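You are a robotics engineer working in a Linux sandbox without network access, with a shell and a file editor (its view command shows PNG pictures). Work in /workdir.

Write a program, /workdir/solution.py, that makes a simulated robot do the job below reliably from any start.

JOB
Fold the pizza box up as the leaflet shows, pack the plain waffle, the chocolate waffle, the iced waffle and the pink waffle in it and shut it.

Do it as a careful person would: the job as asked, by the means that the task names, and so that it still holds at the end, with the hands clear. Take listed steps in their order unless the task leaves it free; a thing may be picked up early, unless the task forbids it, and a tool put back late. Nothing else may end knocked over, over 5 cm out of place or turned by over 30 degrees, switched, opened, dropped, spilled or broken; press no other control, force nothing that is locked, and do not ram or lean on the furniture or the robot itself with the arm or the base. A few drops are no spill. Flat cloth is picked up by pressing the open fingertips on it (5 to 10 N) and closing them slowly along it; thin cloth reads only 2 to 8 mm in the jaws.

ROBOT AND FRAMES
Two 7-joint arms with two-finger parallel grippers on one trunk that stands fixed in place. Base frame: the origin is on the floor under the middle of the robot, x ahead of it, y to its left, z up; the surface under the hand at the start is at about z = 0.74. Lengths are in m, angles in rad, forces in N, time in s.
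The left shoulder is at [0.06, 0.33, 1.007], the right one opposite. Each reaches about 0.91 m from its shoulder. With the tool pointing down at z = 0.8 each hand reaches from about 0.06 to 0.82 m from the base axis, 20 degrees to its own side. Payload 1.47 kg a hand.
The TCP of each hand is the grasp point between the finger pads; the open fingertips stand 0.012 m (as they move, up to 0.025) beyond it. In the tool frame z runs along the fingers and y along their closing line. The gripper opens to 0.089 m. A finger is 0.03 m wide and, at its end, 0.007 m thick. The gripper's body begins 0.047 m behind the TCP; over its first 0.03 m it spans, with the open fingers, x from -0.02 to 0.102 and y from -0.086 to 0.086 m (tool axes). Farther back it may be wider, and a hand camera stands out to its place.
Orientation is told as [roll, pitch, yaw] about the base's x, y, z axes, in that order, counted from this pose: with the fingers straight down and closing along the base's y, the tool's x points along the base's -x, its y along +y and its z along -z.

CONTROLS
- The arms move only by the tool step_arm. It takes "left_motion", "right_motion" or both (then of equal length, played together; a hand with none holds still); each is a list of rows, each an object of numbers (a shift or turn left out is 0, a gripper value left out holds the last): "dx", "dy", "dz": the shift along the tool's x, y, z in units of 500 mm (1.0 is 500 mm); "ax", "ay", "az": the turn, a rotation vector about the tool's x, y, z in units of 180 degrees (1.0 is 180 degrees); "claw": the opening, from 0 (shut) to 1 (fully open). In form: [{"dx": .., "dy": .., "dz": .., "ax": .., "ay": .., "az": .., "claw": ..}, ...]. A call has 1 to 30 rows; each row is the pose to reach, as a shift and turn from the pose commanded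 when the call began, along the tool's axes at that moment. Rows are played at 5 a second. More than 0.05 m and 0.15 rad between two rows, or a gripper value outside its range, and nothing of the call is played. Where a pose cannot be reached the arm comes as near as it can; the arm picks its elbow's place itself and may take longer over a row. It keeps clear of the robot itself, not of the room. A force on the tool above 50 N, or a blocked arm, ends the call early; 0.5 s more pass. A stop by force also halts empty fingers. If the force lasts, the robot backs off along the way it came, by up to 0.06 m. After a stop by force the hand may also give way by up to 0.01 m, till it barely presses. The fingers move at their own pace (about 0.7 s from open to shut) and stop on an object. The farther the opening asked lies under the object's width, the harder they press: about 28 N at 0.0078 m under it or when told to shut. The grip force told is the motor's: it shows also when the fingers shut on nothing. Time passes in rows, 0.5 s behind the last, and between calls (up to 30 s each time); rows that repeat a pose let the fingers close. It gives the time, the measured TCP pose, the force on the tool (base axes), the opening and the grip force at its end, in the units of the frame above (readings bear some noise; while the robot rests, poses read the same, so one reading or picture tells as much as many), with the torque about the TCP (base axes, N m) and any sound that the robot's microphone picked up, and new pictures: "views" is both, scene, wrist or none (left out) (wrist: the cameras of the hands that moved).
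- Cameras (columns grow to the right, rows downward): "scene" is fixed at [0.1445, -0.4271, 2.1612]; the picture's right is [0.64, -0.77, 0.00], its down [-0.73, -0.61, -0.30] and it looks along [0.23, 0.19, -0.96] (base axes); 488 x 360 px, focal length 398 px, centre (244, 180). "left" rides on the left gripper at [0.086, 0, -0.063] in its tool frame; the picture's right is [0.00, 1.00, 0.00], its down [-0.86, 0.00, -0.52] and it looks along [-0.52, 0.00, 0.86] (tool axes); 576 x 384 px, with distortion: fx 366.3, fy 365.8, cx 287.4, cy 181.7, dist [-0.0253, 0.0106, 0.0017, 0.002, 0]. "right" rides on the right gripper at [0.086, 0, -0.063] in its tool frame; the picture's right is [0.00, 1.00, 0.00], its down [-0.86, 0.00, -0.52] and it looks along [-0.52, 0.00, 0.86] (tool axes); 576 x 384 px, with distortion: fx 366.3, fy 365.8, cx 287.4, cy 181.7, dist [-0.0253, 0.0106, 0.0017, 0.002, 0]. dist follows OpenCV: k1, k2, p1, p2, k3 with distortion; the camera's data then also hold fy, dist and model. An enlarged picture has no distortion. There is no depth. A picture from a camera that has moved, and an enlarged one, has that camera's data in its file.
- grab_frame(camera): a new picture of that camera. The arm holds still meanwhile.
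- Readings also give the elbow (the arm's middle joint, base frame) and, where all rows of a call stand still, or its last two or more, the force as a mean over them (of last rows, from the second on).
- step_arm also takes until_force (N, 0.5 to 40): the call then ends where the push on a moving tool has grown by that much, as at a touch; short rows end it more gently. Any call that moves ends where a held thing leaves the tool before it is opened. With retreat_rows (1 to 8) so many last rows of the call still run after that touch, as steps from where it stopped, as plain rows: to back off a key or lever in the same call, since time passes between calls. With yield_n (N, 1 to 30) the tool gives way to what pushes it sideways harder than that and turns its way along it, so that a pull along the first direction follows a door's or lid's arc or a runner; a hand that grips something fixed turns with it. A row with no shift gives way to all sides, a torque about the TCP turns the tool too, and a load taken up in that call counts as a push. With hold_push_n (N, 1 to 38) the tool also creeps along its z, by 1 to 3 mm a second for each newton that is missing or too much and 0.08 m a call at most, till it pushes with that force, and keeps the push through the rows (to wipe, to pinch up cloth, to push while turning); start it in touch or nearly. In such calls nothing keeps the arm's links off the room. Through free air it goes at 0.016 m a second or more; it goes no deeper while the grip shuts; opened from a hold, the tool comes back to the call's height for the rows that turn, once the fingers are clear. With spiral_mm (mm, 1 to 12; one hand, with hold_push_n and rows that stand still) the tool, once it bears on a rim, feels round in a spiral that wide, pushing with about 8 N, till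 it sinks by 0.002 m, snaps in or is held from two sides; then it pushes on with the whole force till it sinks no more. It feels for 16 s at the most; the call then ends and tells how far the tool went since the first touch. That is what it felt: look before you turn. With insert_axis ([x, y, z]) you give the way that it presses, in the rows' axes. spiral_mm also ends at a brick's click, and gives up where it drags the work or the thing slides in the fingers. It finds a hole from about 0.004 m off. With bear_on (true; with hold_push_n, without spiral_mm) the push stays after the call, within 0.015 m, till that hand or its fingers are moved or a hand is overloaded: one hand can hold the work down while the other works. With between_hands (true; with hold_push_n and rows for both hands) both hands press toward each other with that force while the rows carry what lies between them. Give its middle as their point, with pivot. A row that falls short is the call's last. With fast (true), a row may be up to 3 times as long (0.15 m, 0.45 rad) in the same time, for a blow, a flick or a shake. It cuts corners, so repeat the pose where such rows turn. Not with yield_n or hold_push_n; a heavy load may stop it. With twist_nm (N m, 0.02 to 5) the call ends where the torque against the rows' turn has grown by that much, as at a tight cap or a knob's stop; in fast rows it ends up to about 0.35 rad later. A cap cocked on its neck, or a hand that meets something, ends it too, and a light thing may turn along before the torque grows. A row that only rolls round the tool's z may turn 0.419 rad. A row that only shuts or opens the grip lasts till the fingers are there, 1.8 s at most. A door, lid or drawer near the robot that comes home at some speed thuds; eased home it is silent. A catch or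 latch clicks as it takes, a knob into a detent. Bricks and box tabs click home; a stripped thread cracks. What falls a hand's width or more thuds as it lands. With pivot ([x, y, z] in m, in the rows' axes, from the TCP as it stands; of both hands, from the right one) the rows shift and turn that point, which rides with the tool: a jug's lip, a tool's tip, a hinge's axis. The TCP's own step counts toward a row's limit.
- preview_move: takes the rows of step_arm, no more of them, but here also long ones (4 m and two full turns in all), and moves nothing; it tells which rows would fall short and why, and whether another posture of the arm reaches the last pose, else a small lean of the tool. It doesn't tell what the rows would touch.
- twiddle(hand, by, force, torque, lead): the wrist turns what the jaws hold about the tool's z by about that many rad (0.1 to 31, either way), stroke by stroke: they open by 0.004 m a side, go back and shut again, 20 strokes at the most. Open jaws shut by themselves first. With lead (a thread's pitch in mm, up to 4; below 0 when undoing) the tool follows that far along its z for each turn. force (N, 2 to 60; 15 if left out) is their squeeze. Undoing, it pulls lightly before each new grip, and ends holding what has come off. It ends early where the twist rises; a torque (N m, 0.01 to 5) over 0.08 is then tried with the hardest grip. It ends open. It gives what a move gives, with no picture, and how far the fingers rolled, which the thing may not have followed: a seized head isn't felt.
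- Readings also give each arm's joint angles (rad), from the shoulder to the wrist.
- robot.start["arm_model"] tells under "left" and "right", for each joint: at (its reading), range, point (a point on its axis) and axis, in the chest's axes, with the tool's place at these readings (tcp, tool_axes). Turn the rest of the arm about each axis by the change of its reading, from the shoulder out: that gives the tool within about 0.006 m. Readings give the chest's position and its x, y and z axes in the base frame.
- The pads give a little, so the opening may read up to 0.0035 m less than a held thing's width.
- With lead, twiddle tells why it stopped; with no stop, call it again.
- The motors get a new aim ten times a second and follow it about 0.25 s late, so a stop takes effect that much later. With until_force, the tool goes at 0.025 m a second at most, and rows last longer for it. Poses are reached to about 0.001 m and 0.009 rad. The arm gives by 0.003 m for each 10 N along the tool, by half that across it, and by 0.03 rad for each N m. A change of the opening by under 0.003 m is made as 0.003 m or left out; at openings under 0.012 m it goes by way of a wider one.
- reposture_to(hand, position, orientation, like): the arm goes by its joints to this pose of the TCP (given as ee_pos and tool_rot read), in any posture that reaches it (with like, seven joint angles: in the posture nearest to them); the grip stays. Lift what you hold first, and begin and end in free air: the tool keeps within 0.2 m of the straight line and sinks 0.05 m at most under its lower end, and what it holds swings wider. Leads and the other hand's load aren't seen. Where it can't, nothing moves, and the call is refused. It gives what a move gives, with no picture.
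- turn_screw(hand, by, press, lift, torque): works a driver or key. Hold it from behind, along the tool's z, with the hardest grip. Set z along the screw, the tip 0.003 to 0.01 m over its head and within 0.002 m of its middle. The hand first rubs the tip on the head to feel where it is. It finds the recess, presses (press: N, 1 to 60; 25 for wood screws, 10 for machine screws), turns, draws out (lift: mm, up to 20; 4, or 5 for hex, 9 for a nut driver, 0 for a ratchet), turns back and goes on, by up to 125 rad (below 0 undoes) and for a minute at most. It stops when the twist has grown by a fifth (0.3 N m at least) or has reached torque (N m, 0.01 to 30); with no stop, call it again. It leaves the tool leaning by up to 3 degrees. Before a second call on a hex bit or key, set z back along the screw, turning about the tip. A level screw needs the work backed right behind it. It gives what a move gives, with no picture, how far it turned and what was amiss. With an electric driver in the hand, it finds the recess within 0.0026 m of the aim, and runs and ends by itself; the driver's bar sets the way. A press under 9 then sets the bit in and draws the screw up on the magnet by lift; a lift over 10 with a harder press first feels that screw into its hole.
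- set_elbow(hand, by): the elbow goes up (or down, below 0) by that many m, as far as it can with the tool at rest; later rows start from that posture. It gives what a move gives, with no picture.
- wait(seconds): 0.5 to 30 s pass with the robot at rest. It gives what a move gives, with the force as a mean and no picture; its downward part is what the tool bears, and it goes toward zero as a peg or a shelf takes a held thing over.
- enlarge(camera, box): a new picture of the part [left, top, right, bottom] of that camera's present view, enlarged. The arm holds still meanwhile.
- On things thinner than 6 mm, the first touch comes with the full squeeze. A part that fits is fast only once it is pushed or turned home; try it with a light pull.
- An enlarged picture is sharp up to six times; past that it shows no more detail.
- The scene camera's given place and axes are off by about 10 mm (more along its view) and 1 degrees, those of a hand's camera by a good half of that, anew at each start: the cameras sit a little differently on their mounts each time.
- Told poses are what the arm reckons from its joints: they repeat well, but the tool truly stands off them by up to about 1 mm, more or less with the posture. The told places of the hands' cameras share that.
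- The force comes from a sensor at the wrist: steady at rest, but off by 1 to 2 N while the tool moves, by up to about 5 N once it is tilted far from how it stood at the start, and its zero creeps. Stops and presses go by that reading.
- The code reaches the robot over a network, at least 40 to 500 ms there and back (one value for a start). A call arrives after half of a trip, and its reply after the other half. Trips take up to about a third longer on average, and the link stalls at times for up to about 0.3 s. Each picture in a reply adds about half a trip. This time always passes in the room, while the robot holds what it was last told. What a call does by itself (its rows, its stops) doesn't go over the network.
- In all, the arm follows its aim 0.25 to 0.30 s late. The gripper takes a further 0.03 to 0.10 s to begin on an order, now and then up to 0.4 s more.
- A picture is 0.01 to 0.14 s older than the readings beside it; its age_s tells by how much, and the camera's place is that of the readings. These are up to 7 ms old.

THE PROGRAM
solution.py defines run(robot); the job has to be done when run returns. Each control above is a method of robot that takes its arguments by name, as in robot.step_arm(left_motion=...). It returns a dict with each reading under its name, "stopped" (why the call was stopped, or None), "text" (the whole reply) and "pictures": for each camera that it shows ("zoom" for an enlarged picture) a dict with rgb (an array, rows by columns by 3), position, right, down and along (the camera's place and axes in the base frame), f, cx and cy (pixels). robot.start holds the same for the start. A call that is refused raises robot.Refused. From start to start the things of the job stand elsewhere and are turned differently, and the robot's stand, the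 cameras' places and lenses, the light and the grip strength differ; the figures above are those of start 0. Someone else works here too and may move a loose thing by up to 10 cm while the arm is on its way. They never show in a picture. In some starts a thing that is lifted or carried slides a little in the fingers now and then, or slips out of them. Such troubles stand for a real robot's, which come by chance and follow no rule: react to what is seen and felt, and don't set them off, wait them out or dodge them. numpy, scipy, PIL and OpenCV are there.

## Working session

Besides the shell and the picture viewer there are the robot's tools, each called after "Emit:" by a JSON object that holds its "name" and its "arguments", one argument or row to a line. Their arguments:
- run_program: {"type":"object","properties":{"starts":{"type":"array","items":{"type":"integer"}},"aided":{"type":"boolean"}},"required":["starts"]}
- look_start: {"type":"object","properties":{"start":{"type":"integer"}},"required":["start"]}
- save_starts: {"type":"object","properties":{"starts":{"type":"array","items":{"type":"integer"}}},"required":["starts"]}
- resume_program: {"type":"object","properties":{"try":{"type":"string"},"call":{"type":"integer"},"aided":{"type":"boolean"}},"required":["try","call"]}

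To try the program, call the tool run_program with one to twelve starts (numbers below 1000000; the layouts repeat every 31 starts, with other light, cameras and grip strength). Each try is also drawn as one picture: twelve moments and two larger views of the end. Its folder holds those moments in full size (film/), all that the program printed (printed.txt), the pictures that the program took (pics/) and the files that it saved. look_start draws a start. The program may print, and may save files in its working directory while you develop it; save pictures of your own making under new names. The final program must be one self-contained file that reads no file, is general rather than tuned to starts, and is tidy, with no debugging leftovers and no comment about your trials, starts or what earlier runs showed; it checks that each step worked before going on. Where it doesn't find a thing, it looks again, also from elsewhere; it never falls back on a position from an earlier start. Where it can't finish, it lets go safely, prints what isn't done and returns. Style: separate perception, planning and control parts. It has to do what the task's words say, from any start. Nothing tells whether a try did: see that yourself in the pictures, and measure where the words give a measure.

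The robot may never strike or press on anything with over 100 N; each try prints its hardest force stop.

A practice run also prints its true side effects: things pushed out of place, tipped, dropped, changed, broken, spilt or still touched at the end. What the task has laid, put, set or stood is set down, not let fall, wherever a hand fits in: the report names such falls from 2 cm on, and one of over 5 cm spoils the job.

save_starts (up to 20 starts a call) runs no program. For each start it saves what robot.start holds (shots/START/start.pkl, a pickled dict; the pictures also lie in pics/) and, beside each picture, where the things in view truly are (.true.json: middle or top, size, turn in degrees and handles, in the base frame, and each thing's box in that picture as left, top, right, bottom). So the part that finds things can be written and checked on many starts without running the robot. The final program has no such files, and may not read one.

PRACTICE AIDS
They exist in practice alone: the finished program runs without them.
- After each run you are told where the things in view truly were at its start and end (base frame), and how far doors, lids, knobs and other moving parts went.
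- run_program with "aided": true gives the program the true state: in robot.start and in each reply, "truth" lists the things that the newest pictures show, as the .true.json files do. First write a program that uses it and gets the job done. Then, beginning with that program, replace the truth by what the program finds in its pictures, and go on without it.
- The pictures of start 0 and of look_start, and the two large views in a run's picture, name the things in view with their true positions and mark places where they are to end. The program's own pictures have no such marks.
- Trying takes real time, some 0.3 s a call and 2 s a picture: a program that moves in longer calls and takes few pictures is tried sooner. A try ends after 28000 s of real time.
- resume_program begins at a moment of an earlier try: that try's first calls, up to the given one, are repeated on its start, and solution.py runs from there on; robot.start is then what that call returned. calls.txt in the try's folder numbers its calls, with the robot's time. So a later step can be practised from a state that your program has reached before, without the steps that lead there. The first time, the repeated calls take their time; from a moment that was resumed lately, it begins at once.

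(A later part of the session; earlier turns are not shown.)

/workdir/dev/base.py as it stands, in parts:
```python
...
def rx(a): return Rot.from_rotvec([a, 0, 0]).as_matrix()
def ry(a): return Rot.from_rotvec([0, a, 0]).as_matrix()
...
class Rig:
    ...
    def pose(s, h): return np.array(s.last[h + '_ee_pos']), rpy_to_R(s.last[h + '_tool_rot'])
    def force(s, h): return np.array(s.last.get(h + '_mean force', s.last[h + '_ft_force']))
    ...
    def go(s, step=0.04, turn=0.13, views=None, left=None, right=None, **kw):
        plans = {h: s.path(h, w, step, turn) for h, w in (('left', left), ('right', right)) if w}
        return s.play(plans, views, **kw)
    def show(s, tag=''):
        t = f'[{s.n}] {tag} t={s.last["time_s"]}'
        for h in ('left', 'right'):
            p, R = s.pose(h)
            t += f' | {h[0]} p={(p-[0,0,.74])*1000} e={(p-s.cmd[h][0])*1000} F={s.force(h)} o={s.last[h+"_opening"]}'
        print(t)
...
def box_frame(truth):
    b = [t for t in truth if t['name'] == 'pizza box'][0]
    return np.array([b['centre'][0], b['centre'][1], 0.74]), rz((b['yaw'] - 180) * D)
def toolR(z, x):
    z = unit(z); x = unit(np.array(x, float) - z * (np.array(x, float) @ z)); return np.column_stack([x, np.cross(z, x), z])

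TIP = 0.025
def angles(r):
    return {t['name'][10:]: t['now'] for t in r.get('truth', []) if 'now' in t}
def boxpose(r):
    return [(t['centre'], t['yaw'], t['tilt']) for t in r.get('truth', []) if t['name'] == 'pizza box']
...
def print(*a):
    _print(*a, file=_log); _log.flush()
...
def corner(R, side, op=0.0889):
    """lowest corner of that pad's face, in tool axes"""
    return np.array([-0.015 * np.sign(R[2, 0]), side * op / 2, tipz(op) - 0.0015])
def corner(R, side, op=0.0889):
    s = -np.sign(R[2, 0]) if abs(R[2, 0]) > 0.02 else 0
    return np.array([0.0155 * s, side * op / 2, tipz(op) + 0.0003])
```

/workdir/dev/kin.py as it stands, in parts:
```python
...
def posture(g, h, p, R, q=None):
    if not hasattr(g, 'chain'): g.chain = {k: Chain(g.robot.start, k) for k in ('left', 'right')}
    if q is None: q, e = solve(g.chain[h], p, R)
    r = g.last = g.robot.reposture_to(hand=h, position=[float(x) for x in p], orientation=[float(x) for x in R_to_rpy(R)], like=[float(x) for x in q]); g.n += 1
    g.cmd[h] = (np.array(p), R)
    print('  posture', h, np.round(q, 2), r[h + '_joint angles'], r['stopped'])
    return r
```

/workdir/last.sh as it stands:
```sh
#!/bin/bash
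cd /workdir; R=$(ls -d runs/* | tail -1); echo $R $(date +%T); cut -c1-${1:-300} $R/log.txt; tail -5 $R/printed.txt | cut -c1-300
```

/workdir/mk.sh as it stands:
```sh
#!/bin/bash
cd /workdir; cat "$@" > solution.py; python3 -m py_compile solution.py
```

Emit:
{"name": "run_program", "arguments": {
  "starts": [21],
  "aided": true
}}

```text
start 21: the program ran to its end; ended at 32 s after 12 calls; force stops 0; side effects: picnic is still touched; picture: runs/015_start21/film.png
truly, at the start (base frame, m): pizza box middle [0.503, -0.113, 0.741], turned 180.0 degrees; plain waffle middle [0.554, 0.261, 0.757], turned 6.0 degrees; pizza box inside top [0.503, -0.115, 0.743], turned 180.0 degrees; chocolate waffle middle [0.466, 0.256, 0.757], turned 1.0 degrees; iced waffle middle [0.547, 0.386, 0.757], turned -1.0 degrees; pink waffle middle [0.459, 0.381, 0.757], turned 5.0 degrees; pizza box right front ear middle [0.378, 0.02, 0.741], turned to -0.0 degrees (shut 90.0, open 0.0); waffle board middle [0.506, 0.321, 0.744], turned 3.0 degrees; pizza box right side middle [0.378, -0.113, 0.741], turned to 0.0 degrees (shut 90.0, open 0.0); pizza box front wall middle [0.503, 0.018, 0.741], turned to -0.0 degrees (shut 90.0, open 0.0); pizza box wall top middle [0.503, 0.045, 0.741], turned to 0.0 degrees (shut 90.0, open 0.0); pizza box inner wall middle [0.503, 0.072, 0.741], turned to 0.0 degrees (shut 90.0, open 0.0); pizza box right back ear middle [0.378, -0.243, 0.741], turned to 0.0 degrees (shut 90.0, open 0.0); pizza box back wall middle [0.503, -0.244, 0.741], turned to -0.0 degrees (shut 90.0, open 0.0); pizza box left front ear middle [0.629, 0.02, 0.741], turned to -0.0 degrees (shut 90.0, open 0.0); pizza box left side middle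 [0.629, -0.113, 0.741], turned to 0.0 degrees (shut 90.0, open 0.0)
truly, at the end (base frame, m): pizza box middle [0.494, -0.106, 0.741], turned 174.0 degrees; plain waffle middle [0.554, 0.261, 0.757], turned 6.0 degrees; pizza box inside top [0.494, -0.108, 0.743], turned 174.0 degrees; chocolate waffle middle [0.466, 0.256, 0.757], turned 1.0 degrees; iced waffle middle [0.547, 0.386, 0.757], turned -1.0 degrees; pink waffle middle [0.459, 0.381, 0.757], turned 5.0 degrees; pizza box left side middle [0.619, -0.119, 0.742], turned to 0.0 degrees (shut 90.0, open 0.0); pizza box left front ear middle [0.632, 0.013, 0.742], turned to 0.0 degrees (shut 90.0, open 0.0); pizza box front wall middle [0.507, 0.024, 0.742], turned to 0.0 degrees (shut 90.0, open 0.0); pizza box left back ear middle [0.606, -0.248, 0.742], turned to 0.0 degrees (shut 90.0, open 0.0); pizza box wall top middle [0.51, 0.051, 0.742], turned to -0.0 degrees (shut 90.0, open 0.0); pizza box inner wall middle [0.513, 0.078, 0.742], turned to -0.0 degrees (shut 90.0, open 0.0); pizza box back wall middle [0.481, -0.236, 0.741], turned to 0.0 degrees (shut 90.0, open 0.0); pizza box right side middle [0.369, -0.094, 0.742], turned to 0.0 degrees (shut 90.0, open 0.0); pizza box right front ear middle [0.382, 0.038, 0.742], turned to 0.0 degrees (shut 90.0, open 0.0); pizza box left lid wing middle [0.584, -0.376, 0.742], turned to 0.0 degrees (shut 90.0, open 0.0)
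truly, parts that move: pizza box right front ear turns from 90 (shut) to 0 (open) degrees: -0 at the start, -0 to -0 on the way, 0 at the end; pizza box right side turns from 90 (shut) to 0 (open) degrees: 0 at the start, 0 to 0 on the way, 0 at the end; pizza box front wall turns from 90 (shut) to 0 (open) degrees: -0 at the start, -0 to -0 on the way, 0 at the end; pizza box wall top turns from 90 (shut) to 0 (open) degrees: 0 at the start, 0 to 0 on the way, -0 at the end; pizza box inner wall turns from 90 (shut) to 0 (open) degrees: 0 at the start, 0 to 0 on the way, -0 at the end; pizza box right back ear turns from 90 (shut) to 0 (open) degrees: 0 at the start, 0 to 0 on the way, 0 at the end; pizza box back wall turns from 90 (shut) to 0 (open) degrees: -0 at the start, -0 to -0 on the way, 0 at the end; pizza box left front ear turns from 90 (shut) to 0 (open) degrees: -0 at the start, -0 to -0 on the way, 0 at the end
```

```bash
cd /workdir; ./last.sh 400
```

```text
runs/015_start21 19:51:29
  posture right [ 0.4  0.5 -0.1  1.5 -0.   1.2  1.7] [0.391, 0.494, -0.103, 1.545, 0.01, 1.162, 1.723] None
  posture left [0.4 0.4 0.1 1.8 0.6 0.8 1.7] [0.401, 0.358, 0.066, 1.834, 0.585, 0.806, 1.653] None
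[3]  t=13.2 | l p=[573.5 -61.2  35.9] e=[ 0.5  0.1 -0.2] F=[-0.2 -0.2  0. ] o=0.0 | r p=[ 617.8 -138.7   19.8] e=[ 0.   0.1 -0.7] F=[ 0.  -0.1  0. ] o=0.0889
[4] touch t=14.8 | l p=[572.8 -61.5  31.8] e=[0. 0. 0.] F=[ 0.  -0.2  0.9] o=0.0 | r p=[ 617.8 -138.7   20.4] e=[ 0.   0.1 -0.1] F=[-0.1 -0.1  0. ] o=0.0889
[156.5  -4.9   0.6] [-0.2  0.   0.6]
[6] hold t=18.8 | l p=[572.7 -61.4  31.3] e=[ 3.9 -1.9 18.5] F=[-6.1  3.8 25.2] o=0.0 | r p=[ 617.7 -138.4   16.7] e=[-0.6  0.4  0.7] F=[ 0.2 -0.2  0. ] o=0.0889
lift [146.3  -6.7   5.9] [150.4 -37.4   7.5] [10.7  0.2 -1.8] [-7.8  4.5 25.9] 6.6 [([0.501, -0.112, 0.741], 179.0, 0)]
roll [142.6  -6.    7.4] [146.5 -35.9   0.4] [ 2.9 -1.2  2. ] [-7.7  4.2 25.6] -0.0 [([0.5, -0.111, 0.741], 178.0, 0)]
yaw [148.   -7.1   8.3] [143.4 -37.    1.3] [ 9.3 -1.4 -0.1] [-8.7  4.5 26.2] 1.1 [([0.499, -0.11, 0.741], 177.0, 0)]
138.43479871342845 -34.86072127556418 -1.8977285115666653
ramp [144.  -10.3  15.9] [136.3 -39.    7.1] [10.3 -2.4 -0.7] [-10.6   5.4  27.2] 6.3 [([0.495, -0.107, 0.741], 175.0, 0)]
(126, 10) [133.   -5.7  19.1] [125.1 -34.4  10.2] [ 0.  -0.2  0.3] [-10.2   5.1  26.8] 0.0 [([0.494, -0.106, 0.741], 174.0, 0)]
(120, 17) [127.1  -6.6  25.7] [119.2 -35.3  16.8] [-0.  -0.3  0.1] [-10.    5.   26.7] 0.0 [([0.494, -0.106, 0.741], 174.0, 0)]
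```

```bash
cd /workdir; cat > dev/e4.py <<'E'
def run(robot):
    g = Rig(robot); o, B = box_frame(robot.start['truth'])
    W = lambda u, v, z: o + B @ np.array([u, v, z]) / 1000
    tcp = lambda tip, R: tip - R[:, 2] * TIP
    Rl = toolR(B @ [0, -np.sin(28 * D), -np.cos(28 * D)], B @ [0, 1, 0])
    Rr = B @ ry(-18 * D) @ rx(10 * D) @ toolR([0, 0, -1], [0, -1, 0])
    sd = -np.sign(Rr[:, 1] @ B[:, 0]); C = corner(Rr, sd)
    F = lambda u, v, z: W(u, v, z) - Rr @ C
    at = lambda: B.T @ (g.pose('right')[0] + g.pose('right')[1] @ C - o) * 1000
    v = -35
    posture(g, 'right', F(-160, v, 100), Rr)
    posture(g, 'left', tcp(W(-50, 100, 150), Rl), Rl)
    r = g.go(left=[(tcp(W(-55, 35, 40), Rl), Rl, 0), (tcp(W(-55, 35, 14), Rl), Rl, 0)], right=[(F(-155, v, -14), Rr)]); g.show()
    r = g.go(left=[(tcp(W(-55, 35, -5), Rl), Rl, 0)], until_force=3, step=0.002); g.show('touch')
    r = g.go(left=[(g.cmd['left'][0] - [0.004, -0.002, 0.021], None)] * 2, step=0.004); g.show('hold')
    def probe(u, z):
        r = g.go(right=[(F(u, v, z), Rr)] * 3, step=0.005, views='scene'); print((round(u), round(z)), at(), g.force('right'), g.force('left'), angles(r).get('right side'), boxpose(r))
    for u, z in ((-140, -10), (-137, 2), (-131, 11), (-123, 19), (-148, 8), (-123, 21), (-112, 30), (-140, 20), (-112, 32), (-100, 38), (-135, 35), (-100, 39), (-87, 39), (-130, 39), (-87, 39), (-74, 34), (-120, 38), (-74, 34), (-66, 24), (-115, 38)): probe(u, z)
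    robot.wait(seconds=15); r = robot.grab_frame(camera='scene'); print(angles(r))
E
./mk.sh dev/base.py dev/kin.py dev/e4.py
```

```text
(no output)
```

Emit:
{"name": "run_program", "arguments": {
  "starts": [21],
  "aided": true
}}

```text
start 21: the program ran to its end; ended at 84 s after 27 calls; force stops 0; side effects: picnic is still touched; picture: runs/016_start21/film.png
truly, at the start (base frame, m): pizza box middle [0.503, -0.113, 0.741], turned 180.0 degrees; plain waffle middle [0.554, 0.261, 0.757], turned 6.0 degrees; pizza box inside top [0.503, -0.115, 0.743], turned 180.0 degrees; chocolate waffle middle [0.466, 0.256, 0.757], turned 1.0 degrees; iced waffle middle [0.547, 0.386, 0.757], turned -1.0 degrees; pink waffle middle [0.459, 0.381, 0.757], turned 5.0 degrees; pizza box right front ear middle [0.378, 0.02, 0.741], turned to -0.0 degrees (shut 90.0, open 0.0); waffle board middle [0.506, 0.321, 0.744], turned 3.0 degrees; pizza box right side middle [0.378, -0.113, 0.741], turned to 0.0 degrees (shut 90.0, open 0.0); pizza box front wall middle [0.503, 0.018, 0.741], turned to -0.0 degrees (shut 90.0, open 0.0); pizza box wall top middle [0.503, 0.045, 0.741], turned to 0.0 degrees (shut 90.0, open 0.0); pizza box inner wall middle [0.503, 0.072, 0.741], turned to 0.0 degrees (shut 90.0, open 0.0); pizza box right back ear middle [0.378, -0.243, 0.741], turned to 0.0 degrees (shut 90.0, open 0.0); pizza box back wall middle [0.503, -0.244, 0.741], turned to -0.0 degrees (shut 90.0, open 0.0); pizza box left front ear middle [0.629, 0.02, 0.741], turned to -0.0 degrees (shut 90.0, open 0.0); pizza box left side middle [0.629, -0.113, 0.741], turned to 0.0 degrees (shut 90.0, open 0.0)
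truly, at the end (base frame, m): pizza box middle [0.512, -0.112, 0.741], turned -178.0 degrees; plain waffle middle [0.554, 0.261, 0.757], turned 6.0 degrees; pizza box inside top [0.512, -0.114, 0.743], turned -178.0 degrees; chocolate waffle middle [0.466, 0.256, 0.757], turned 1.0 degrees; iced waffle middle [0.547, 0.386, 0.757], turned -1.0 degrees; pink waffle middle [0.459, 0.381, 0.757], turned 5.0 degrees; pizza box right side middle [0.387, -0.117, 0.747], turned to 13.0 degrees (shut 90.0, open 0.0); pizza box front wall middle [0.507, 0.019, 0.742], turned to 0.0 degrees (shut 90.0, open 0.0); pizza box right front ear middle [0.382, 0.015, 0.747], turned to -0.0 degrees (shut 90.0, open 0.0); pizza box wall top middle [0.506, 0.046, 0.742], turned to -0.0 degrees (shut 90.0, open 0.0); pizza box right back ear middle [0.393, -0.247, 0.747], turned to 0.0 degrees (shut 90.0, open 0.0); pizza box inner wall middle [0.505, 0.073, 0.742], turned to -0.0 degrees (shut 90.0, open 0.0); pizza box back wall middle [0.517, -0.243, 0.741], turned to 0.0 degrees (shut 90.0, open 0.0); pizza box left side middle [0.638, -0.107, 0.742], turned to 0.0 degrees (shut 90.0, open 0.0); pizza box left front ear middle [0.632, 0.025, 0.742], turned to 0.0 degrees (shut 90.0, open 0.0); pizza box left back ear middle [0.643, -0.237, 0.742], turned to 0.0 degrees (shut 90.0, open 0.0)
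truly, parts that move: pizza box right front ear turns from 90 (shut) to 0 (open) degrees: -0 at the start, -0 to -0 on the way, -0 at the end; pizza box right side turns from 90 (shut) to 0 (open) degrees: 0 at the start, 0 to 31.2 on the way, 13 at the end; pizza box front wall turns from 90 (shut) to 0 (open) degrees: -0 at the start, -0 to -0 on the way, 0 at the end; pizza box wall top turns from 90 (shut) to 0 (open) degrees: 0 at the start, 0 to 0 on the way, -0 at the end; pizza box inner wall turns from 90 (shut) to 0 (open) degrees: 0 at the start, 0 to 0 on the way, -0 at the end; pizza box right back ear turns from 90 (shut) to 0 (open) degrees: 0 at the start, 0 to 0 on the way, 0 at the end; pizza box back wall turns from 90 (shut) to 0 (open) degrees: -0 at the start, -0 to -0 on the way, 0 at the end; pizza box left front ear turns from 90 (shut) to 0 (open) degrees: -0 at the start, -0 to -0 on the way, 0 at the end
```

```bash
cd /workdir; ./last.sh 400
```

```text
runs/016_start21 19:54:57
  posture right [ 0.5 -0.3  0.   2.8  0.   0.3  2.1] [0.478, -0.344, 0.084, 2.843, 0.054, 0.283, 2.054] None
  posture left [ 0.6  0.1 -0.   2.2  0.7  0.7  1.7] [0.77, 0.068, -0.187, 2.229, 0.693, 0.679, 1.649] None
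[3]  t=14.3 | l p=[447.7 -66.   35.5] e=[-0.3  0.3 -0.6] F=[-0.2 -0.2  0. ] o=0.0 | r p=[ 385.5 -134.6   14.1] e=[-0.2  0.3  0.2] F=[0.2 0.2 0.4] o=0.0889
[4] touch t=16.0 | l p=[447.6 -66.1  31.8] e=[0. 0. 0.] F=[ 0.  -0.3  0.3] o=0.0 | r p=[ 385.5 -134.6   14. ] e=[-0.2  0.3  0.1] F=[0.2 0.1 0.2] o=0.0889
[5] hold t=18.2 | l p=[447.6 -65.9  31.2] e=[ 4.  -1.8 20.4] F=[-8.6  8.6 34.3] o=0.0 | r p=[ 385.  -134.4   14.3] e=[-0.7  0.5  0.4] F=[0.2 0.  0.3] o=0.0889
(-140, -10) [-143.   -35.4  -10.1] [-3.6 -1.8 -0.8] [-6.2  6.6 32.9] 0.8 [([0.505, -0.113, 0.741], -180.0, 0)]
(-137, 2) [-140.   -36.7    0.3] [-5.2 -1.6 -4.2] [-3.8  4.8 31.5] 13.5 [([0.507, -0.113, 0.741], -179.0, 0)]
(-131, 11) [-136.1  -37.1    8.5] [-7.  -3.  -3.3] [-3.3  4.8 32.7] 23.2 [([0.508, -0.113, 0.741], -179.0, 0)]
(-123, 19) [-131.2  -37.    14.2] [-10.6  -5.8  -0.9] [-1.4  4.3 31.8] 31.2 [([0.51, -0.113, 0.741], -179.0, 0)]
(-148, 8) [-148.2  -35.     8.6] [-0.1 -0.1  0.1] [-1.5  4.3 31.9] 12.6 [([0.51, -0.113, 0.741], -179.0, 0)]
(-123, 21) [-124.   -34.6   21.3] [ 0.1 -0.2  0.2] [-0.1  4.  31.1] 13.0 [([0.512, -0.112, 0.741], -178.0, 0)]
(-112, 30) [-112.4  -34.5   30.3] [ 0.1 -0.1  0.1] [-0.   3.9 31.1] 13.0 [([0.512, -0.112, 0.741], -178.0, 0)]
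(-140, 20) [-140.7  -34.6   20.5] [ 0.  -0.1  0.2] [-0.   4.  31.1] 13.0 [([0.512, -0.112, 0.741], -178.0, 0)]
(-112, 32) [-112.9  -34.9   32.5] [ 0.1  0.  -0.1] [-0.   3.9 31.1] 13.0 [([0.512, -0.112, 0.741], -178.0, 0)]
(-100, 38) [-100.4  -34.3   38.1] [-0.  -0.4  0.1] [-0.   3.9 31.1] 13.0 [([0.512, -0.112, 0.741], -178.0, 0)]
(-135, 35) [-134.9  -34.8   35.2] [ 0.1 -0.1  0. ] [ 0.   3.8 31. ] 13.0 [([0.512, -0.112, 0.741], -178.0, 0)]
(-100, 39) [-101.   -34.3   39.2] [ 0.2 -0.2  0.1] [ 0.   3.8 31. ] 13.0 [([0.512, -0.112, 0.741], -178.0, 0)]
(-87, 39) [-87.6 -34.9  39.1] [-0.  -0.1 -0.1] [ 0.   3.7 31. ] 13.0 [([0.512, -0.112, 0.741], -178.0, 0)]
(-130, 39) [-130.4  -34.7   38.9] [ 0.1 -0.3 -0. ] [ 0.   3.7 31. ] 13.0 [([0.512, -0.112, 0.741], -178.0, 0)]
(-87, 39) [-87.7 -34.6  38.7] [ 0.1 -0.1 -0.1] [ 0.1  3.6 30.9] 13.0 [([0.512, -0.112, 0.741], -178.0, 0)]
(-74, 34) [-74.4 -34.4  34. ] [ 0.1 -0.1  0.2] [ 0.   3.6 30.9] 13.0 [([0.512, -0.112, 0.741], -178.0, 0)]
(-120, 38) [-120.5  -34.6   37.6] [ 0.1 -0.1  0.1] [ 0.1  3.5 30.9] 13.0 [([0.512, -0.112, 0.741], -178.0, 0)]
(-74, 34) [-74.5 -34.3  34.1] [ 0.  -0.1  0.1] [ 0.1  3.5 30.9] 13.0 [([0.512, -0.112, 0.741], -178.0, 0)]
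(-66, 24) [-66.8 -34.4  24.5] [ 0.2 -0.1 -0.2] [ 0.1  3.4 30.9] 13.0 [([0.512, -0.112, 0.741], -178.0, 0)]
(-115, 38) [-116.3  -34.3   38. ] [ 0.1 -0.2  0.1] [ 0.1  3.4 30.8] 13.0 [([0.512, -0.112, 0.741], -178.0, 0)]
{'right side': 13.0, 'front wall': 0.0, 'right front ear': -0.0, 'wall top': -0.0, 'right back ear': 0.0, 'inner wall': -0.0, 'back wall': 0.0, 'left side': 0.0, 'left front ear': 0.0, 'left back ear': 0.0}
```

```bash
cd /workdir; ls; cat dev/base.py; cat dev/kin.py; cat mk.sh last.sh
```

```text
__pycache__
dev
last.sh
mk.sh
pics
runs
shots
solution.py
start0
tmp
import json
import numpy as np
from scipy.spatial.transform import Rotation as Rot

R0 = np.diag([-1.0, 1.0, -1.0])
def rx(a): return Rot.from_rotvec([a, 0, 0]).as_matrix()
def ry(a): return Rot.from_rotvec([0, a, 0]).as_matrix()
def rz(a): return Rot.from_rotvec([0, 0, a]).as_matrix()
def rvec(R): return Rot.from_matrix(R).as_rotvec()
def rmat(v): return Rot.from_rotvec(v).as_matrix()
def unit(v):
    v = np.asarray(v, float); return v / np.linalg.norm(v)
def rpy_to_R(r): return rz(r[2]) @ ry(r[1]) @ rx(r[0]) @ R0
def R_to_rpy(R): return Rot.from_matrix(R @ R0).as_euler('xyz')
D = np.pi / 180

class Rig:
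    def __init__(s, robot):
        s.robot = robot; s.last = robot.start; s.cmd = {}; s.claw = {}; s.n = 0
        for h in ('left', 'right'):
            s.cmd[h] = s.pose(h); s.claw[h] = min(1, s.last[h + '_opening'] / 0.0887)
    def pose(s, h): return np.array(s.last[h + '_ee_pos']), rpy_to_R(s.last[h + '_tool_rot'])
    def force(s, h): return np.array(s.last.get(h + '_mean force', s.last[h + '_ft_force']))
    def path(s, h, wps, step=0.04, turn=0.13):
        p, R = s.cmd[h]; c = s.claw[h]; out = []
        for w in wps:
            q = p if w[0] is None else np.array(w[0], float); S = R if w[1] is None else w[1]
            d = w[2] if len(w) > 2 and w[2] is not None else c
            v = rvec(R.T @ S)
            n = max(1, int(np.ceil(max(np.linalg.norm(q - p) / step, np.linalg.norm(v) / turn) - 1e-6)))
            for k in range(1, n + 1):
                t = k / n; out.append((p + (q - p) * t, R @ rmat(v * t), c + (d - c) * t))
            p, R, c = q, S, d
        return out
    def rows(s, h, poses):
        p, R = s.cmd[h]; out = []
        for q, S, c in poses:
            d = R.T @ (q - p) / 0.5; a = rvec(R.T @ S) / np.pi
            out.append(dict(dx=d[0], dy=d[1], dz=d[2], ax=a[0], ay=a[1], az=a[2], claw=float(np.clip(c, 0, 1))))
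        return [{k: float(v) for k, v in r.items()} for r in out]
    def play(s, plans, views=None, **kw):
        n = max(len(v) for v in plans.values())
        plans = {h: v + [v[-1]] * (n - len(v)) for h, v in plans.items()}
        for i in range(0, n, 30):
            args = {h + '_motion': s.rows(h, v[i:i + 30]) for h, v in plans.items()}
            if views and i + 30 >= n: args['views'] = views
            r = s.last = s.robot.step_arm(**args, **kw); s.n += 1
            for h, v in plans.items():
                e = v[i:i + 30][-1]; s.claw[h] = e[2]
                s.cmd[h] = s.pose(h) if r['stopped'] else (e[0], e[1])
            notes = [l for l in r['text'].split('\n') if not l.startswith(('time_s', 'left_', 'right_', 'chest', 'left joints', 'right joints'))]
            notes = [l for l in notes if 'changed by as much as was asked' not in l and not l.startswith('stops so far')]
            if notes: print('  note:', notes)
            for h in plans:
                if any(l.startswith(h + ' hand out of reach') for l in notes): s.cmd[h] = s.pose(h)
            if r['stopped']: break
        return r
    def go(s, step=0.04, turn=0.13, views=None, left=None, right=None, **kw):
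        plans = {h: s.path(h, w, step, turn) for h, w in (('left', left), ('right', right)) if w}
        return s.play(plans, views, **kw)
    def show(s, tag=''):
        t = f'[{s.n}] {tag} t={s.last["time_s"]}'
        for h in ('left', 'right'):
            p, R = s.pose(h)
            t += f' | {h[0]} p={(p-[0,0,.74])*1000} e={(p-s.cmd[h][0])*1000} F={s.force(h)} o={s.last[h+"_opening"]}'
        print(t)
    def zoom(s, cam, pt, half):
        """enlarge round the base-frame point, half = half height in px"""
        if cam == 'scene': c = s.robot.start['pictures']['scene'] if 'scene' in s.robot.start.get('pictures', {}) else s.scene; W, H = 488, 360
        else:
            p, R = s.pose(cam); W, H = 576, 384
            c = dict(position=p + R @ [0.086, 0, -0.063], right=R @ [0, 1, 0], down=R @ [-.856, 0, -.517], along=R @ [-.517, 0, .856], f=366, cx=287, cy=182)
        d = np.array(pt) - c['position']; z = d @ c['along']
        x = c['cx'] + c['f'] * (d @ c['right']) / z; y = c['cy'] + c['f'] * (d @ c['down']) / z
        hw = half * W / H
        x = np.clip(x, hw, W - hw); y = np.clip(y, half, H - half)
        r = s.robot.enlarge(camera=cam, box=[int(x - hw), int(y - half), int(x + hw), int(y + half)]); s.n += 1
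        return r
def box_frame(truth):
    b = [t for t in truth if t['name'] == 'pizza box'][0]
    return np.array([b['centre'][0], b['centre'][1], 0.74]), rz((b['yaw'] - 180) * D)
def toolR(z, x):
    z = unit(z); x = unit(np.array(x, float) - z * (np.array(x, float) @ z)); return np.column_stack([x, np.cross(z, x), z])

TIP = 0.025
def angles(r):
    return {t['name'][10:]: t['now'] for t in r.get('truth', []) if 'now' in t}
def boxpose(r):
    return [(t['centre'], t['yaw'], t['tilt']) for t in r.get('truth', []) if t['name'] == 'pizza box']
def tipz(op): return 0.0121 + np.sqrt(0.055 ** 2 - (op / 2 - 0.009) ** 2) - 0.042039
def pad(pt, R, side, op=0.0889):
    """TCP that puts the tip edge of the pad of the finger on tool-y side `side` at pt"""
    return np.array(pt) - R @ [0, side * op / 2, tipz(op)]
_log = open('log.txt', 'w')
_print = print
def print(*a):
    _print(*a, file=_log); _log.flush()
np.set_printoptions(precision=1, suppress=True, linewidth=200)
def corner(R, side, op=0.0889):
    """lowest corner of that pad's face, in tool axes"""
    return np.array([-0.015 * np.sign(R[2, 0]), side * op / 2, tipz(op) - 0.0015])
def corner(R, side, op=0.0889):
    s = -np.sign(R[2, 0]) if abs(R[2, 0]) > 0.02 else 0
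    return np.array([0.0155 * s, side * op / 2, tipz(op) + 0.0003])

class Chain:
    def __init__(s, start, hand):
        m = start['arm_model'][hand]
        A = np.array(start['chest axes']).T; c = np.array(start['chest position'])
        s.q0 = np.array(m['at']); s.lo, s.hi = np.array(m['range']).T
        s.pt = np.array(m['point']) @ A.T + c
        s.ax = np.array([unit(a) for a in m['axis']]) @ A.T
        s.tcp = A @ m['tcp'] + c
        s.R = Rot.from_matrix(A @ np.array(m['tool_axes']).T).as_matrix()
        s.K = np.array([[[0, -a[2], a[1]], [a[2], 0, -a[0]], [-a[1], a[0], 0]] for a in s.ax]); s.K2 = s.K @ s.K
        s.side = 1 if hand == 'left' else -1
    def fk(s, q):
        d = q - s.q0
        Rs = np.eye(3) + np.sin(d)[:, None, None] * s.K + (1 - np.cos(d))[:, None, None] * s.K2
        R = np.eye(3); t = np.zeros(3); P = np.empty((7, 3)); A = np.empty((7, 3))
        for i in range(7):
            P[i] = R @ s.pt[i] + t; A[i] = R @ s.ax[i]
            R = R @ Rs[i]; t = P[i] - R @ s.pt[i]
        return R @ s.tcp + t, R @ s.R, P, A
    def ik(s, p, R, q, rest=None, iters=60, gain=0.2):
        q = np.array(q, float)
        for k in range(iters):
            x, S, P, A = s.fk(q)
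            e = np.r_[p - x, 0.3 * rvec(R @ S.T)]
            J = np.vstack([np.cross(A, x - P).T, 0.3 * A.T])
            Ji = J.T @ np.linalg.inv(J @ J.T + 1e-4 * np.eye(6))
            dq = Ji @ e
            if rest is not None and k < iters - 8: dq += (np.eye(7) - Ji @ J) @ (rest - q) * gain
            m = np.abs(dq).max()
            if m > 0.3: dq *= 0.3 / m
            q = np.clip(q + dq, s.lo + 0.02, s.hi - 0.02)
            if m < 1e-4: break
        return q, np.linalg.norm(e)

REST = np.array([0.5, 0.0, 0.0, 1.5, 0.0, 1.3, 0.0])
def solve(ch, p, R, q=None):
    best = None
    for q7 in (-2, 0, 2):
        for q1, q3 in ((0.5, 0), (0.0, 0.6)):
            seed = np.array([q1, 0.2, q3, 1.4, 0, 1.2, q7])
            rest = seed.copy(); rest[6] = 0
            qq, e = ch.ik(p, R, seed, None)
            cost = e * 1000 + abs(qq[2]) * 0.3 + abs(qq[4]) * 0.3 + max(0, abs(qq[6]) - 2.5) * 3
            if best is None or cost < best[0]: best = (cost, qq, e)
    return best[1], best[2]
def posture(g, h, p, R, q=None):
    if not hasattr(g, 'chain'): g.chain = {k: Chain(g.robot.start, k) for k in ('left', 'right')}
    if q is None: q, e = solve(g.chain[h], p, R)
    r = g.last = g.robot.reposture_to(hand=h, position=[float(x) for x in p], orientation=[float(x) for x in R_to_rpy(R)], like=[float(x) for x in q]); g.n += 1
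    g.cmd[h] = (np.array(p), R)
    print('  posture', h, np.round(q, 2), r[h + '_joint angles'], r['stopped'])
    return r
#!/bin/bash
cd /workdir; cat "$@" > solution.py; python3 -m py_compile solution.py
#!/bin/bash
cd /workdir; R=$(ls -d runs/* | tail -1); echo $R $(date +%T); cut -c1-${1:-300} $R/log.txt; tail -5 $R/printed.txt | cut -c1-300
```

```bash
cd /workdir; cat dev/e5.py; cat tmp/ortho.py; cat tmp/tile.py; cat shots/21/pics/000_scene.true.json | head -150
```

```text
def run(robot):
    g = Rig(robot); o, B = box_frame(robot.start['truth'])
    W = lambda u, v, z: o + B @ np.array([u, v, z]) / 1000
    tcp = lambda tip, R: tip - R[:, 2] * TIP
    mk = lambda b, al: B @ ry(al * D) @ rx(b * D) @ toolR([0, 0, -1], [0, -1, 0])
    Rr = mk(20, 3); sd = np.sign(Rr[:, 1] @ B[:, 0]); C = corner(Rr, sd)
    F = lambda u, v, z: W(u, v, z) - Rr @ C
    at = lambda: B.T @ (g.pose('right')[0] + g.pose('right')[1] @ C - o) * 1000
    posture(g, 'right', F(160, -30, 150), Rr)
    Rl = toolR(B @ [0, -np.sin(30 * D), -np.cos(30 * D)], B @ [1, 0, 0])
    Rl = toolR(B @ [0, -np.sin(25 * D), -np.cos(25 * D)], B @ [0, 1, 0])
    posture(g, 'left', tcp(W(60, 100, 150), Rl), Rl)
    v = -20
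    r = g.go(left=[(tcp(W(75, 20, 40), Rl), Rl, 0), (tcp(W(75, 20, 12), Rl), Rl, 0)], right=[(F(156, v, 20), Rr), (F(156, v, 5), Rr)], views='both'); g.show()
    r = g.go(left=[(tcp(W(75, 20, -5), Rl), Rl, 0)], until_force=3, step=0.002); g.show('touch')
    g.go(right=[(F(156, v, -4), Rr)], until_force=1.5, step=0.001); print(at(), g.force('right'))
    z0 = at()[2]
    r = g.go(left=[(g.cmd['left'][0] - [0, 0, 0.019], None)] * 3, step=0.004); g.show('hold')
    pre = 11
    g.go(right=[(F(151, v, z0 - 1), Rr), (F(149.8 - pre, v, z0 - 2), Rr)] + [(None, None)] * 2, step=0.003); print(at(), g.force('right'), g.force('left'))
    for a in (5, 12, 20, 30, 45, 60):
        L = 48.3 - pre * (1 - a / 150); t = a * D
        r = g.go(right=[(F(101.5 + L * np.cos(t) + 1.5 * np.sin(t), v, z0 + 1.5 + L * np.sin(t) - 1.5 * np.cos(t) + min(a / 5, 3)), Rr)] * 3, step=0.003, views='scene'); print(a, at(), g.force('right'), g.force('left'), angles(r).get('left side'), boxpose(r))
        if np.linalg.norm(g.force('right')) < 0.7: break
    r = g.go(right=[(F(160, v, 45), Rr)], views='both'); g.show('off'); print(angles(r), boxpose(r))
    if angles(r).get('left side', 0) < 15: return
    g.go(right=[(F(160, v, 5), Rr), (F(135, v, 15), Rr)], step=0.01)
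    for u, z in ((120, 25), (108, 28), (125, 28), (98, 28), (88, 25), (125, 25), (78, 20), (125, 25)):
        r = g.go(right=[(F(u, v, z), Rr)] * 3, step=0.006, views='scene'); print((u, z), at(), g.force('right'), g.force('left'), angles(r).get('left side'), boxpose(r))
    robot.wait(seconds=10); r = robot.grab_frame(camera='scene'); print(angles(r))
import pickle,json,numpy as np,cv2,sys
def proj(c,P):
    d=P-c['position']; z=d@c['along']; x=d@c['right']/z; y=d@c['down']/z
    if 'dist' in c and c['dist'] is not None:
        k1,k2,p1,p2,k3=c['dist']; r=x*x+y*y; f=1+k1*r+k2*r*r+k3*r**3
        x,y=x*f+2*p1*x*y+p2*(r+2*x*x),y*f+p1*(r+2*y*y)+2*p2*x*y
    return c['f']*x+c['cx'],c.get('fy',c['f'])*y+c['cy']
if __name__=='__main__':
  ims=[]
  for i in range(31):
    s=pickle.load(open(f'shots/{i}/start.pkl','rb')); c=s['pictures']['scene']
    X,Y=np.meshgrid(np.arange(1.15,0.2,-0.004),np.arange(0.6,-0.85,-0.004),indexing='ij')
    u,v=proj(c,np.dstack([X,Y,X*0+0.74]))
    im=cv2.remap(c['rgb'][:,:,::-1].copy(),u.astype('f4'),v.astype('f4'),cv2.INTER_LINEAR)
    for x in (0.4,0.6,0.8,1.0): cv2.line(im,(0,int((1.15-x)/.004)),(400,int((1.15-x)/.004)),(255,255,0),1)
    for y in (-0.4,0,0.4): cv2.line(im,(int((0.6-y)/.004),0),(int((0.6-y)/.004),400),(255,255,0),1)
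    cv2.putText(im,str(i),(5,25),0,0.8,(0,255,0),2); ims.append(im)
  ims+=[ims[0]*0]*4
  cv2.imwrite('tmp/a.png',np.vstack([np.hstack(ims[r*5:r*5+5]) for r in range(7)]))
import sys,cv2,numpy as np
# usage: tile.py out cols scale files...
out,cols,sc=sys.argv[1],int(sys.argv[2]),float(sys.argv[3]); fs=sys.argv[4:]
ims=[cv2.imread(f) for f in fs]
ims=[cv2.resize(i,None,fx=sc,fy=sc,interpolation=cv2.INTER_CUBIC if sc>1 else cv2.INTER_AREA) for i in ims]
H=max(i.shape[0] for i in ims);W=max(i.shape[1] for i in ims)
rows=(len(ims)+cols-1)//cols
M=np.zeros((H*rows,W*cols,3),np.uint8)
for k,(i,f) in enumerate(zip(ims,fs)):
    cv2.putText(i,f.split('/')[-1][:-4],(3,14),0,0.5,(0,255,0),1)
    M[k//cols*H:k//cols*H+i.shape[0],k%cols*W:k%cols*W+i.shape[1]]=i
cv2.imwrite(out,M)
{"time_s": 0.0, "things": [{"name": "pizza box", "centre": [0.503, -0.113, 0.741], "size": [0.203, 0.213, 0.003], "yaw": 180.0, "tilt": 0, "foot_top_z": [0.74, 0.743], "box": [240, 139, 322, 235]}, {"name": "plain waffle", "centre": [0.554, 0.261, 0.757], "size": [0.052, 0.078, 0.019], "yaw": 6.0, "tilt": 0, "foot_top_z": [0.748, 0.767], "box": [165, 89, 196, 117]}, {"name": "pizza box inside", "top": [0.503, -0.115, 0.743], "size": [0.176, 0.176], "yaw": 180.0}, {"name": "chocolate waffle", "centre": [0.466, 0.256, 0.757], "size": [0.052, 0.078, 0.019], "yaw": 1.0, "tilt": 0, "foot_top_z": [0.748, 0.767], "box": [149, 113, 181, 142]}, {"name": "iced waffle", "centre": [0.547, 0.386, 0.757], "size": [0.052, 0.078, 0.019], "yaw": -1.0, "tilt": 0, "foot_top_z": [0.748, 0.767], "box": [130, 67, 161, 97]}, {"name": "pink waffle", "centre": [0.459, 0.381, 0.757], "size": [0.052, 0.078, 0.019], "yaw": 5.0, "tilt": 0, "foot_top_z": [0.748, 0.767], "box": [114, 92, 146, 120]}, {"name": "pizza box right front ear",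 "centre": [0.378, 0.02, 0.741], "handles": [[0.382, 0.042, 0.741]], "moves": "turns", "axis": [1.0, 0.0, 0.0], "pivot": [0.377, -0.01, 0.741], "now": -0.0, "shut_open": [90.0, 0.0]}, {"name": "waffle board", "centre": [0.506, 0.321, 0.744], "size": [0.185, 0.27, 0.008], "yaw": 3.0, "tilt": 0, "foot_top_z": [0.74, 0.748], "box": [109, 59, 210, 154]}, {"name": "pizza box right side", "centre": [0.378, -0.113, 0.741], "moves": "turns", "axis": [0.0, 1.0, 0.0], "pivot": [0.402, -0.113, 0.741], "now": 0.0, "shut_open": [90.0, 0.0]}, {"name": "pizza box front wall", "centre": [0.503, 0.018, 0.741], "moves": "turns", "axis": [1.0, 0.0, 0.0], "pivot": [0.503, -0.006, 0.741], "now": -0.0, "shut_open": [90.0, 0.0], "box": [223, 130, 263, 173]}, {"name": "pizza box wall top", "centre": [0.503, 0.045, 0.741], "moves": "turns", "axis": [1.0, 0.0, 0.0], "pivot": [0.503, 0.042, 0.741], "now": 0.0, "shut_open": [90.0, 0.0], "box": [220, 131, 250, 170]}, {"name": "pizza box inner wall", "centre": [0.503, 0.072, 0.741], "handles": [[0.503, 0.088, 0.741]], "moves": "turns", "axis": [1.0, 0.0, 0.0], "pivot": [0.503, 0.049, 0.741], "now": 0.0, "shut_open": [90.0, 0.0], "box": [199, 123, 248, 177]}, {"name": "pizza box right back ear", "centre": [0.378, -0.243, 0.741], "handles": [[0.382, -0.264, 0.741]], "moves": "turns", "axis": [-1.0, 0.0, 0.0], "pivot": [0.377, -0.216, 0.741], "now": 0.0, "shut_open": [90.0, 0.0], "box": [285, 238, 298, 256]}, {"name": "pizza box back wall", "centre": [0.503, -0.244, 0.741], "moves": "turns", "axis": [-1.0, 0.0, 0.0], "pivot": [0.503, -0.219, 0.741], "now": -0.0, "shut_open": [90.0, 0.0], "box": [285, 179, 336, 246]}, {"name": "pizza box left front ear", "centre": [0.629, 0.02, 0.741], "handles": [[0.619, 0.042, 0.741]], "moves": "turns", "axis": [1.0, 0.0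, 0.0], "pivot": [0.63, -0.01, 0.741], "now": -0.0, "shut_open": [90.0, 0.0], "box": [249, 120, 272, 139]}, {"name": "pizza box left side", "centre": [0.629, -0.113, 0.741], "moves": "turns", "axis": [0.0, -1.0, 0.0], "pivot": [0.605, -0.113, 0.741], "now": 0.0, "shut_open": [90.0, 0.0], "box": [264, 127, 330, 179]}]}
```

View /workdir/start0/pics/000_scene.png

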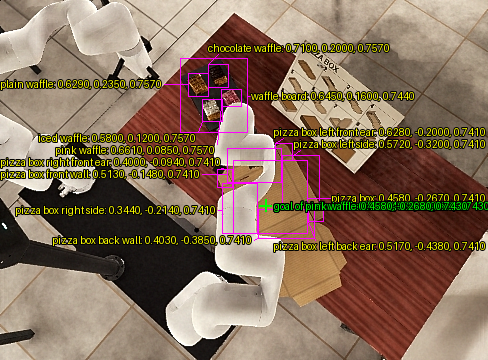

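```bash
cd /workdir; ls runs; ls tmp; ls runs/001*/pics runs/002*/pics | head -60; cat runs/013*/log.txt | cut -c1-260
```

```text
002_start1
004_start9
005_start21
006_start21
007_start21
008_start21
009_start21
010_start21
011_start21
012_start21
013_start21
014_start21
015_start21
016_start21
a.png
b.png
geo.py
k1.py
m0.png
m1.png
m2.png
mont.py
ortho.py
tile.py
runs/002_start1/pics:
000_left.json
000_left.png
000_right.json
000_right.png
000_scene.json
000_scene.png
  posture right [ 0.3  0.4 -0.1  1.6  0.4  1.1  1.6] [0.278, 0.443, -0.07, 1.655, 0.443, 1.063, 1.571] None
  posture left [0.4 0.4 0.1 1.8 0.5 0.8 1.7] [0.443, 0.365, 0.033, 1.81, 0.522, 0.826, 1.716] None
[3]  t=13.3 | l p=[578.  -82.7  34.9] e=[ 0.  -0.3  0.2] F=[-0.5  0.   0.1] o=0.0 | r p=[ 614.7 -122.7   24.3] e=[-0.8 -0.   0. ] F=[ 0.1 -0.2  0.2] o=0.0889
[4] touch t=15.4 | l p=[578.6 -82.1  31.7] e=[0. 0. 0.] F=[0.3 0.5 1. ] o=0.0 | r p=[ 615.7 -122.3   24.5] e=[0.2 0.4 0.2] F=[-0.1 -0.1 -0.1] o=0.0889
[156.8 -19.5   0.4] [-0.4 -0.3  0.6]
[6] hold t=19.7 | l p=[580.9 -84.3  31. ] e=[ 2.3 -2.2 18.3] F=[-8.   5.7 24.6] o=0.0 | r p=[ 615.5 -122.1   20.1] e=[-0.7  0.2  0.6] F=[-0.  -0.3  0.1] o=0.0889
[146.7 -22.9   3.8] [13.7 -1.5 -0.3] [-9.4  5.  24.7]
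5 [145.9 -23.3   8.2] [13.6 -1.3 -1.4] [-9.6  5.1 25. ] 9.5 [([0.501, -0.113, 0.741], 178.0, 0)]
12 [144.7 -23.3  12.7] [11.5 -1.9 -2.8] [-9.6  5.1 25. ] 14.8 [([0.501, -0.113, 0.741], 178.0, 0)]
20 [137.8 -19.9  17.1] [-0.  -1.1  0. ] [-8.8  4.7 24.5] 0.1 [([0.502, -0.113, 0.741], 178.0, 0)]
30 [135.1 -19.7  23.8] [ 0.1 -0.1 -0.1] [-8.4  4.4 24.5] 0.1 [([0.502, -0.113, 0.741], 178.0, 0)]
[12] off t=31.0 | l p=[579.8 -86.   31.1] e=[ 1.2 -3.9 18.4] F=[-8.5  4.6 24.6] o=0.0 | r p=[ 618.6 -122.8   64.9] e=[-0.9 -0.1  0.6] F=[ 0.  -0.3  0.3] o=0.0889
{'left side': 0.1, 'left front ear': 0.0, 'front wall': 0.1, 'left back ear': 0.0, 'wall top': -0.0, 'inner wall': -0.0, 'back wall': 0.0, 'right side': 0.0, 'right front ear': 0.0, 'right back ear': 0.0} [([0.502, -0.113, 0.741], 178.0, 0)]ls: cannot access 'runs/001*/pics': No such file or directory
```

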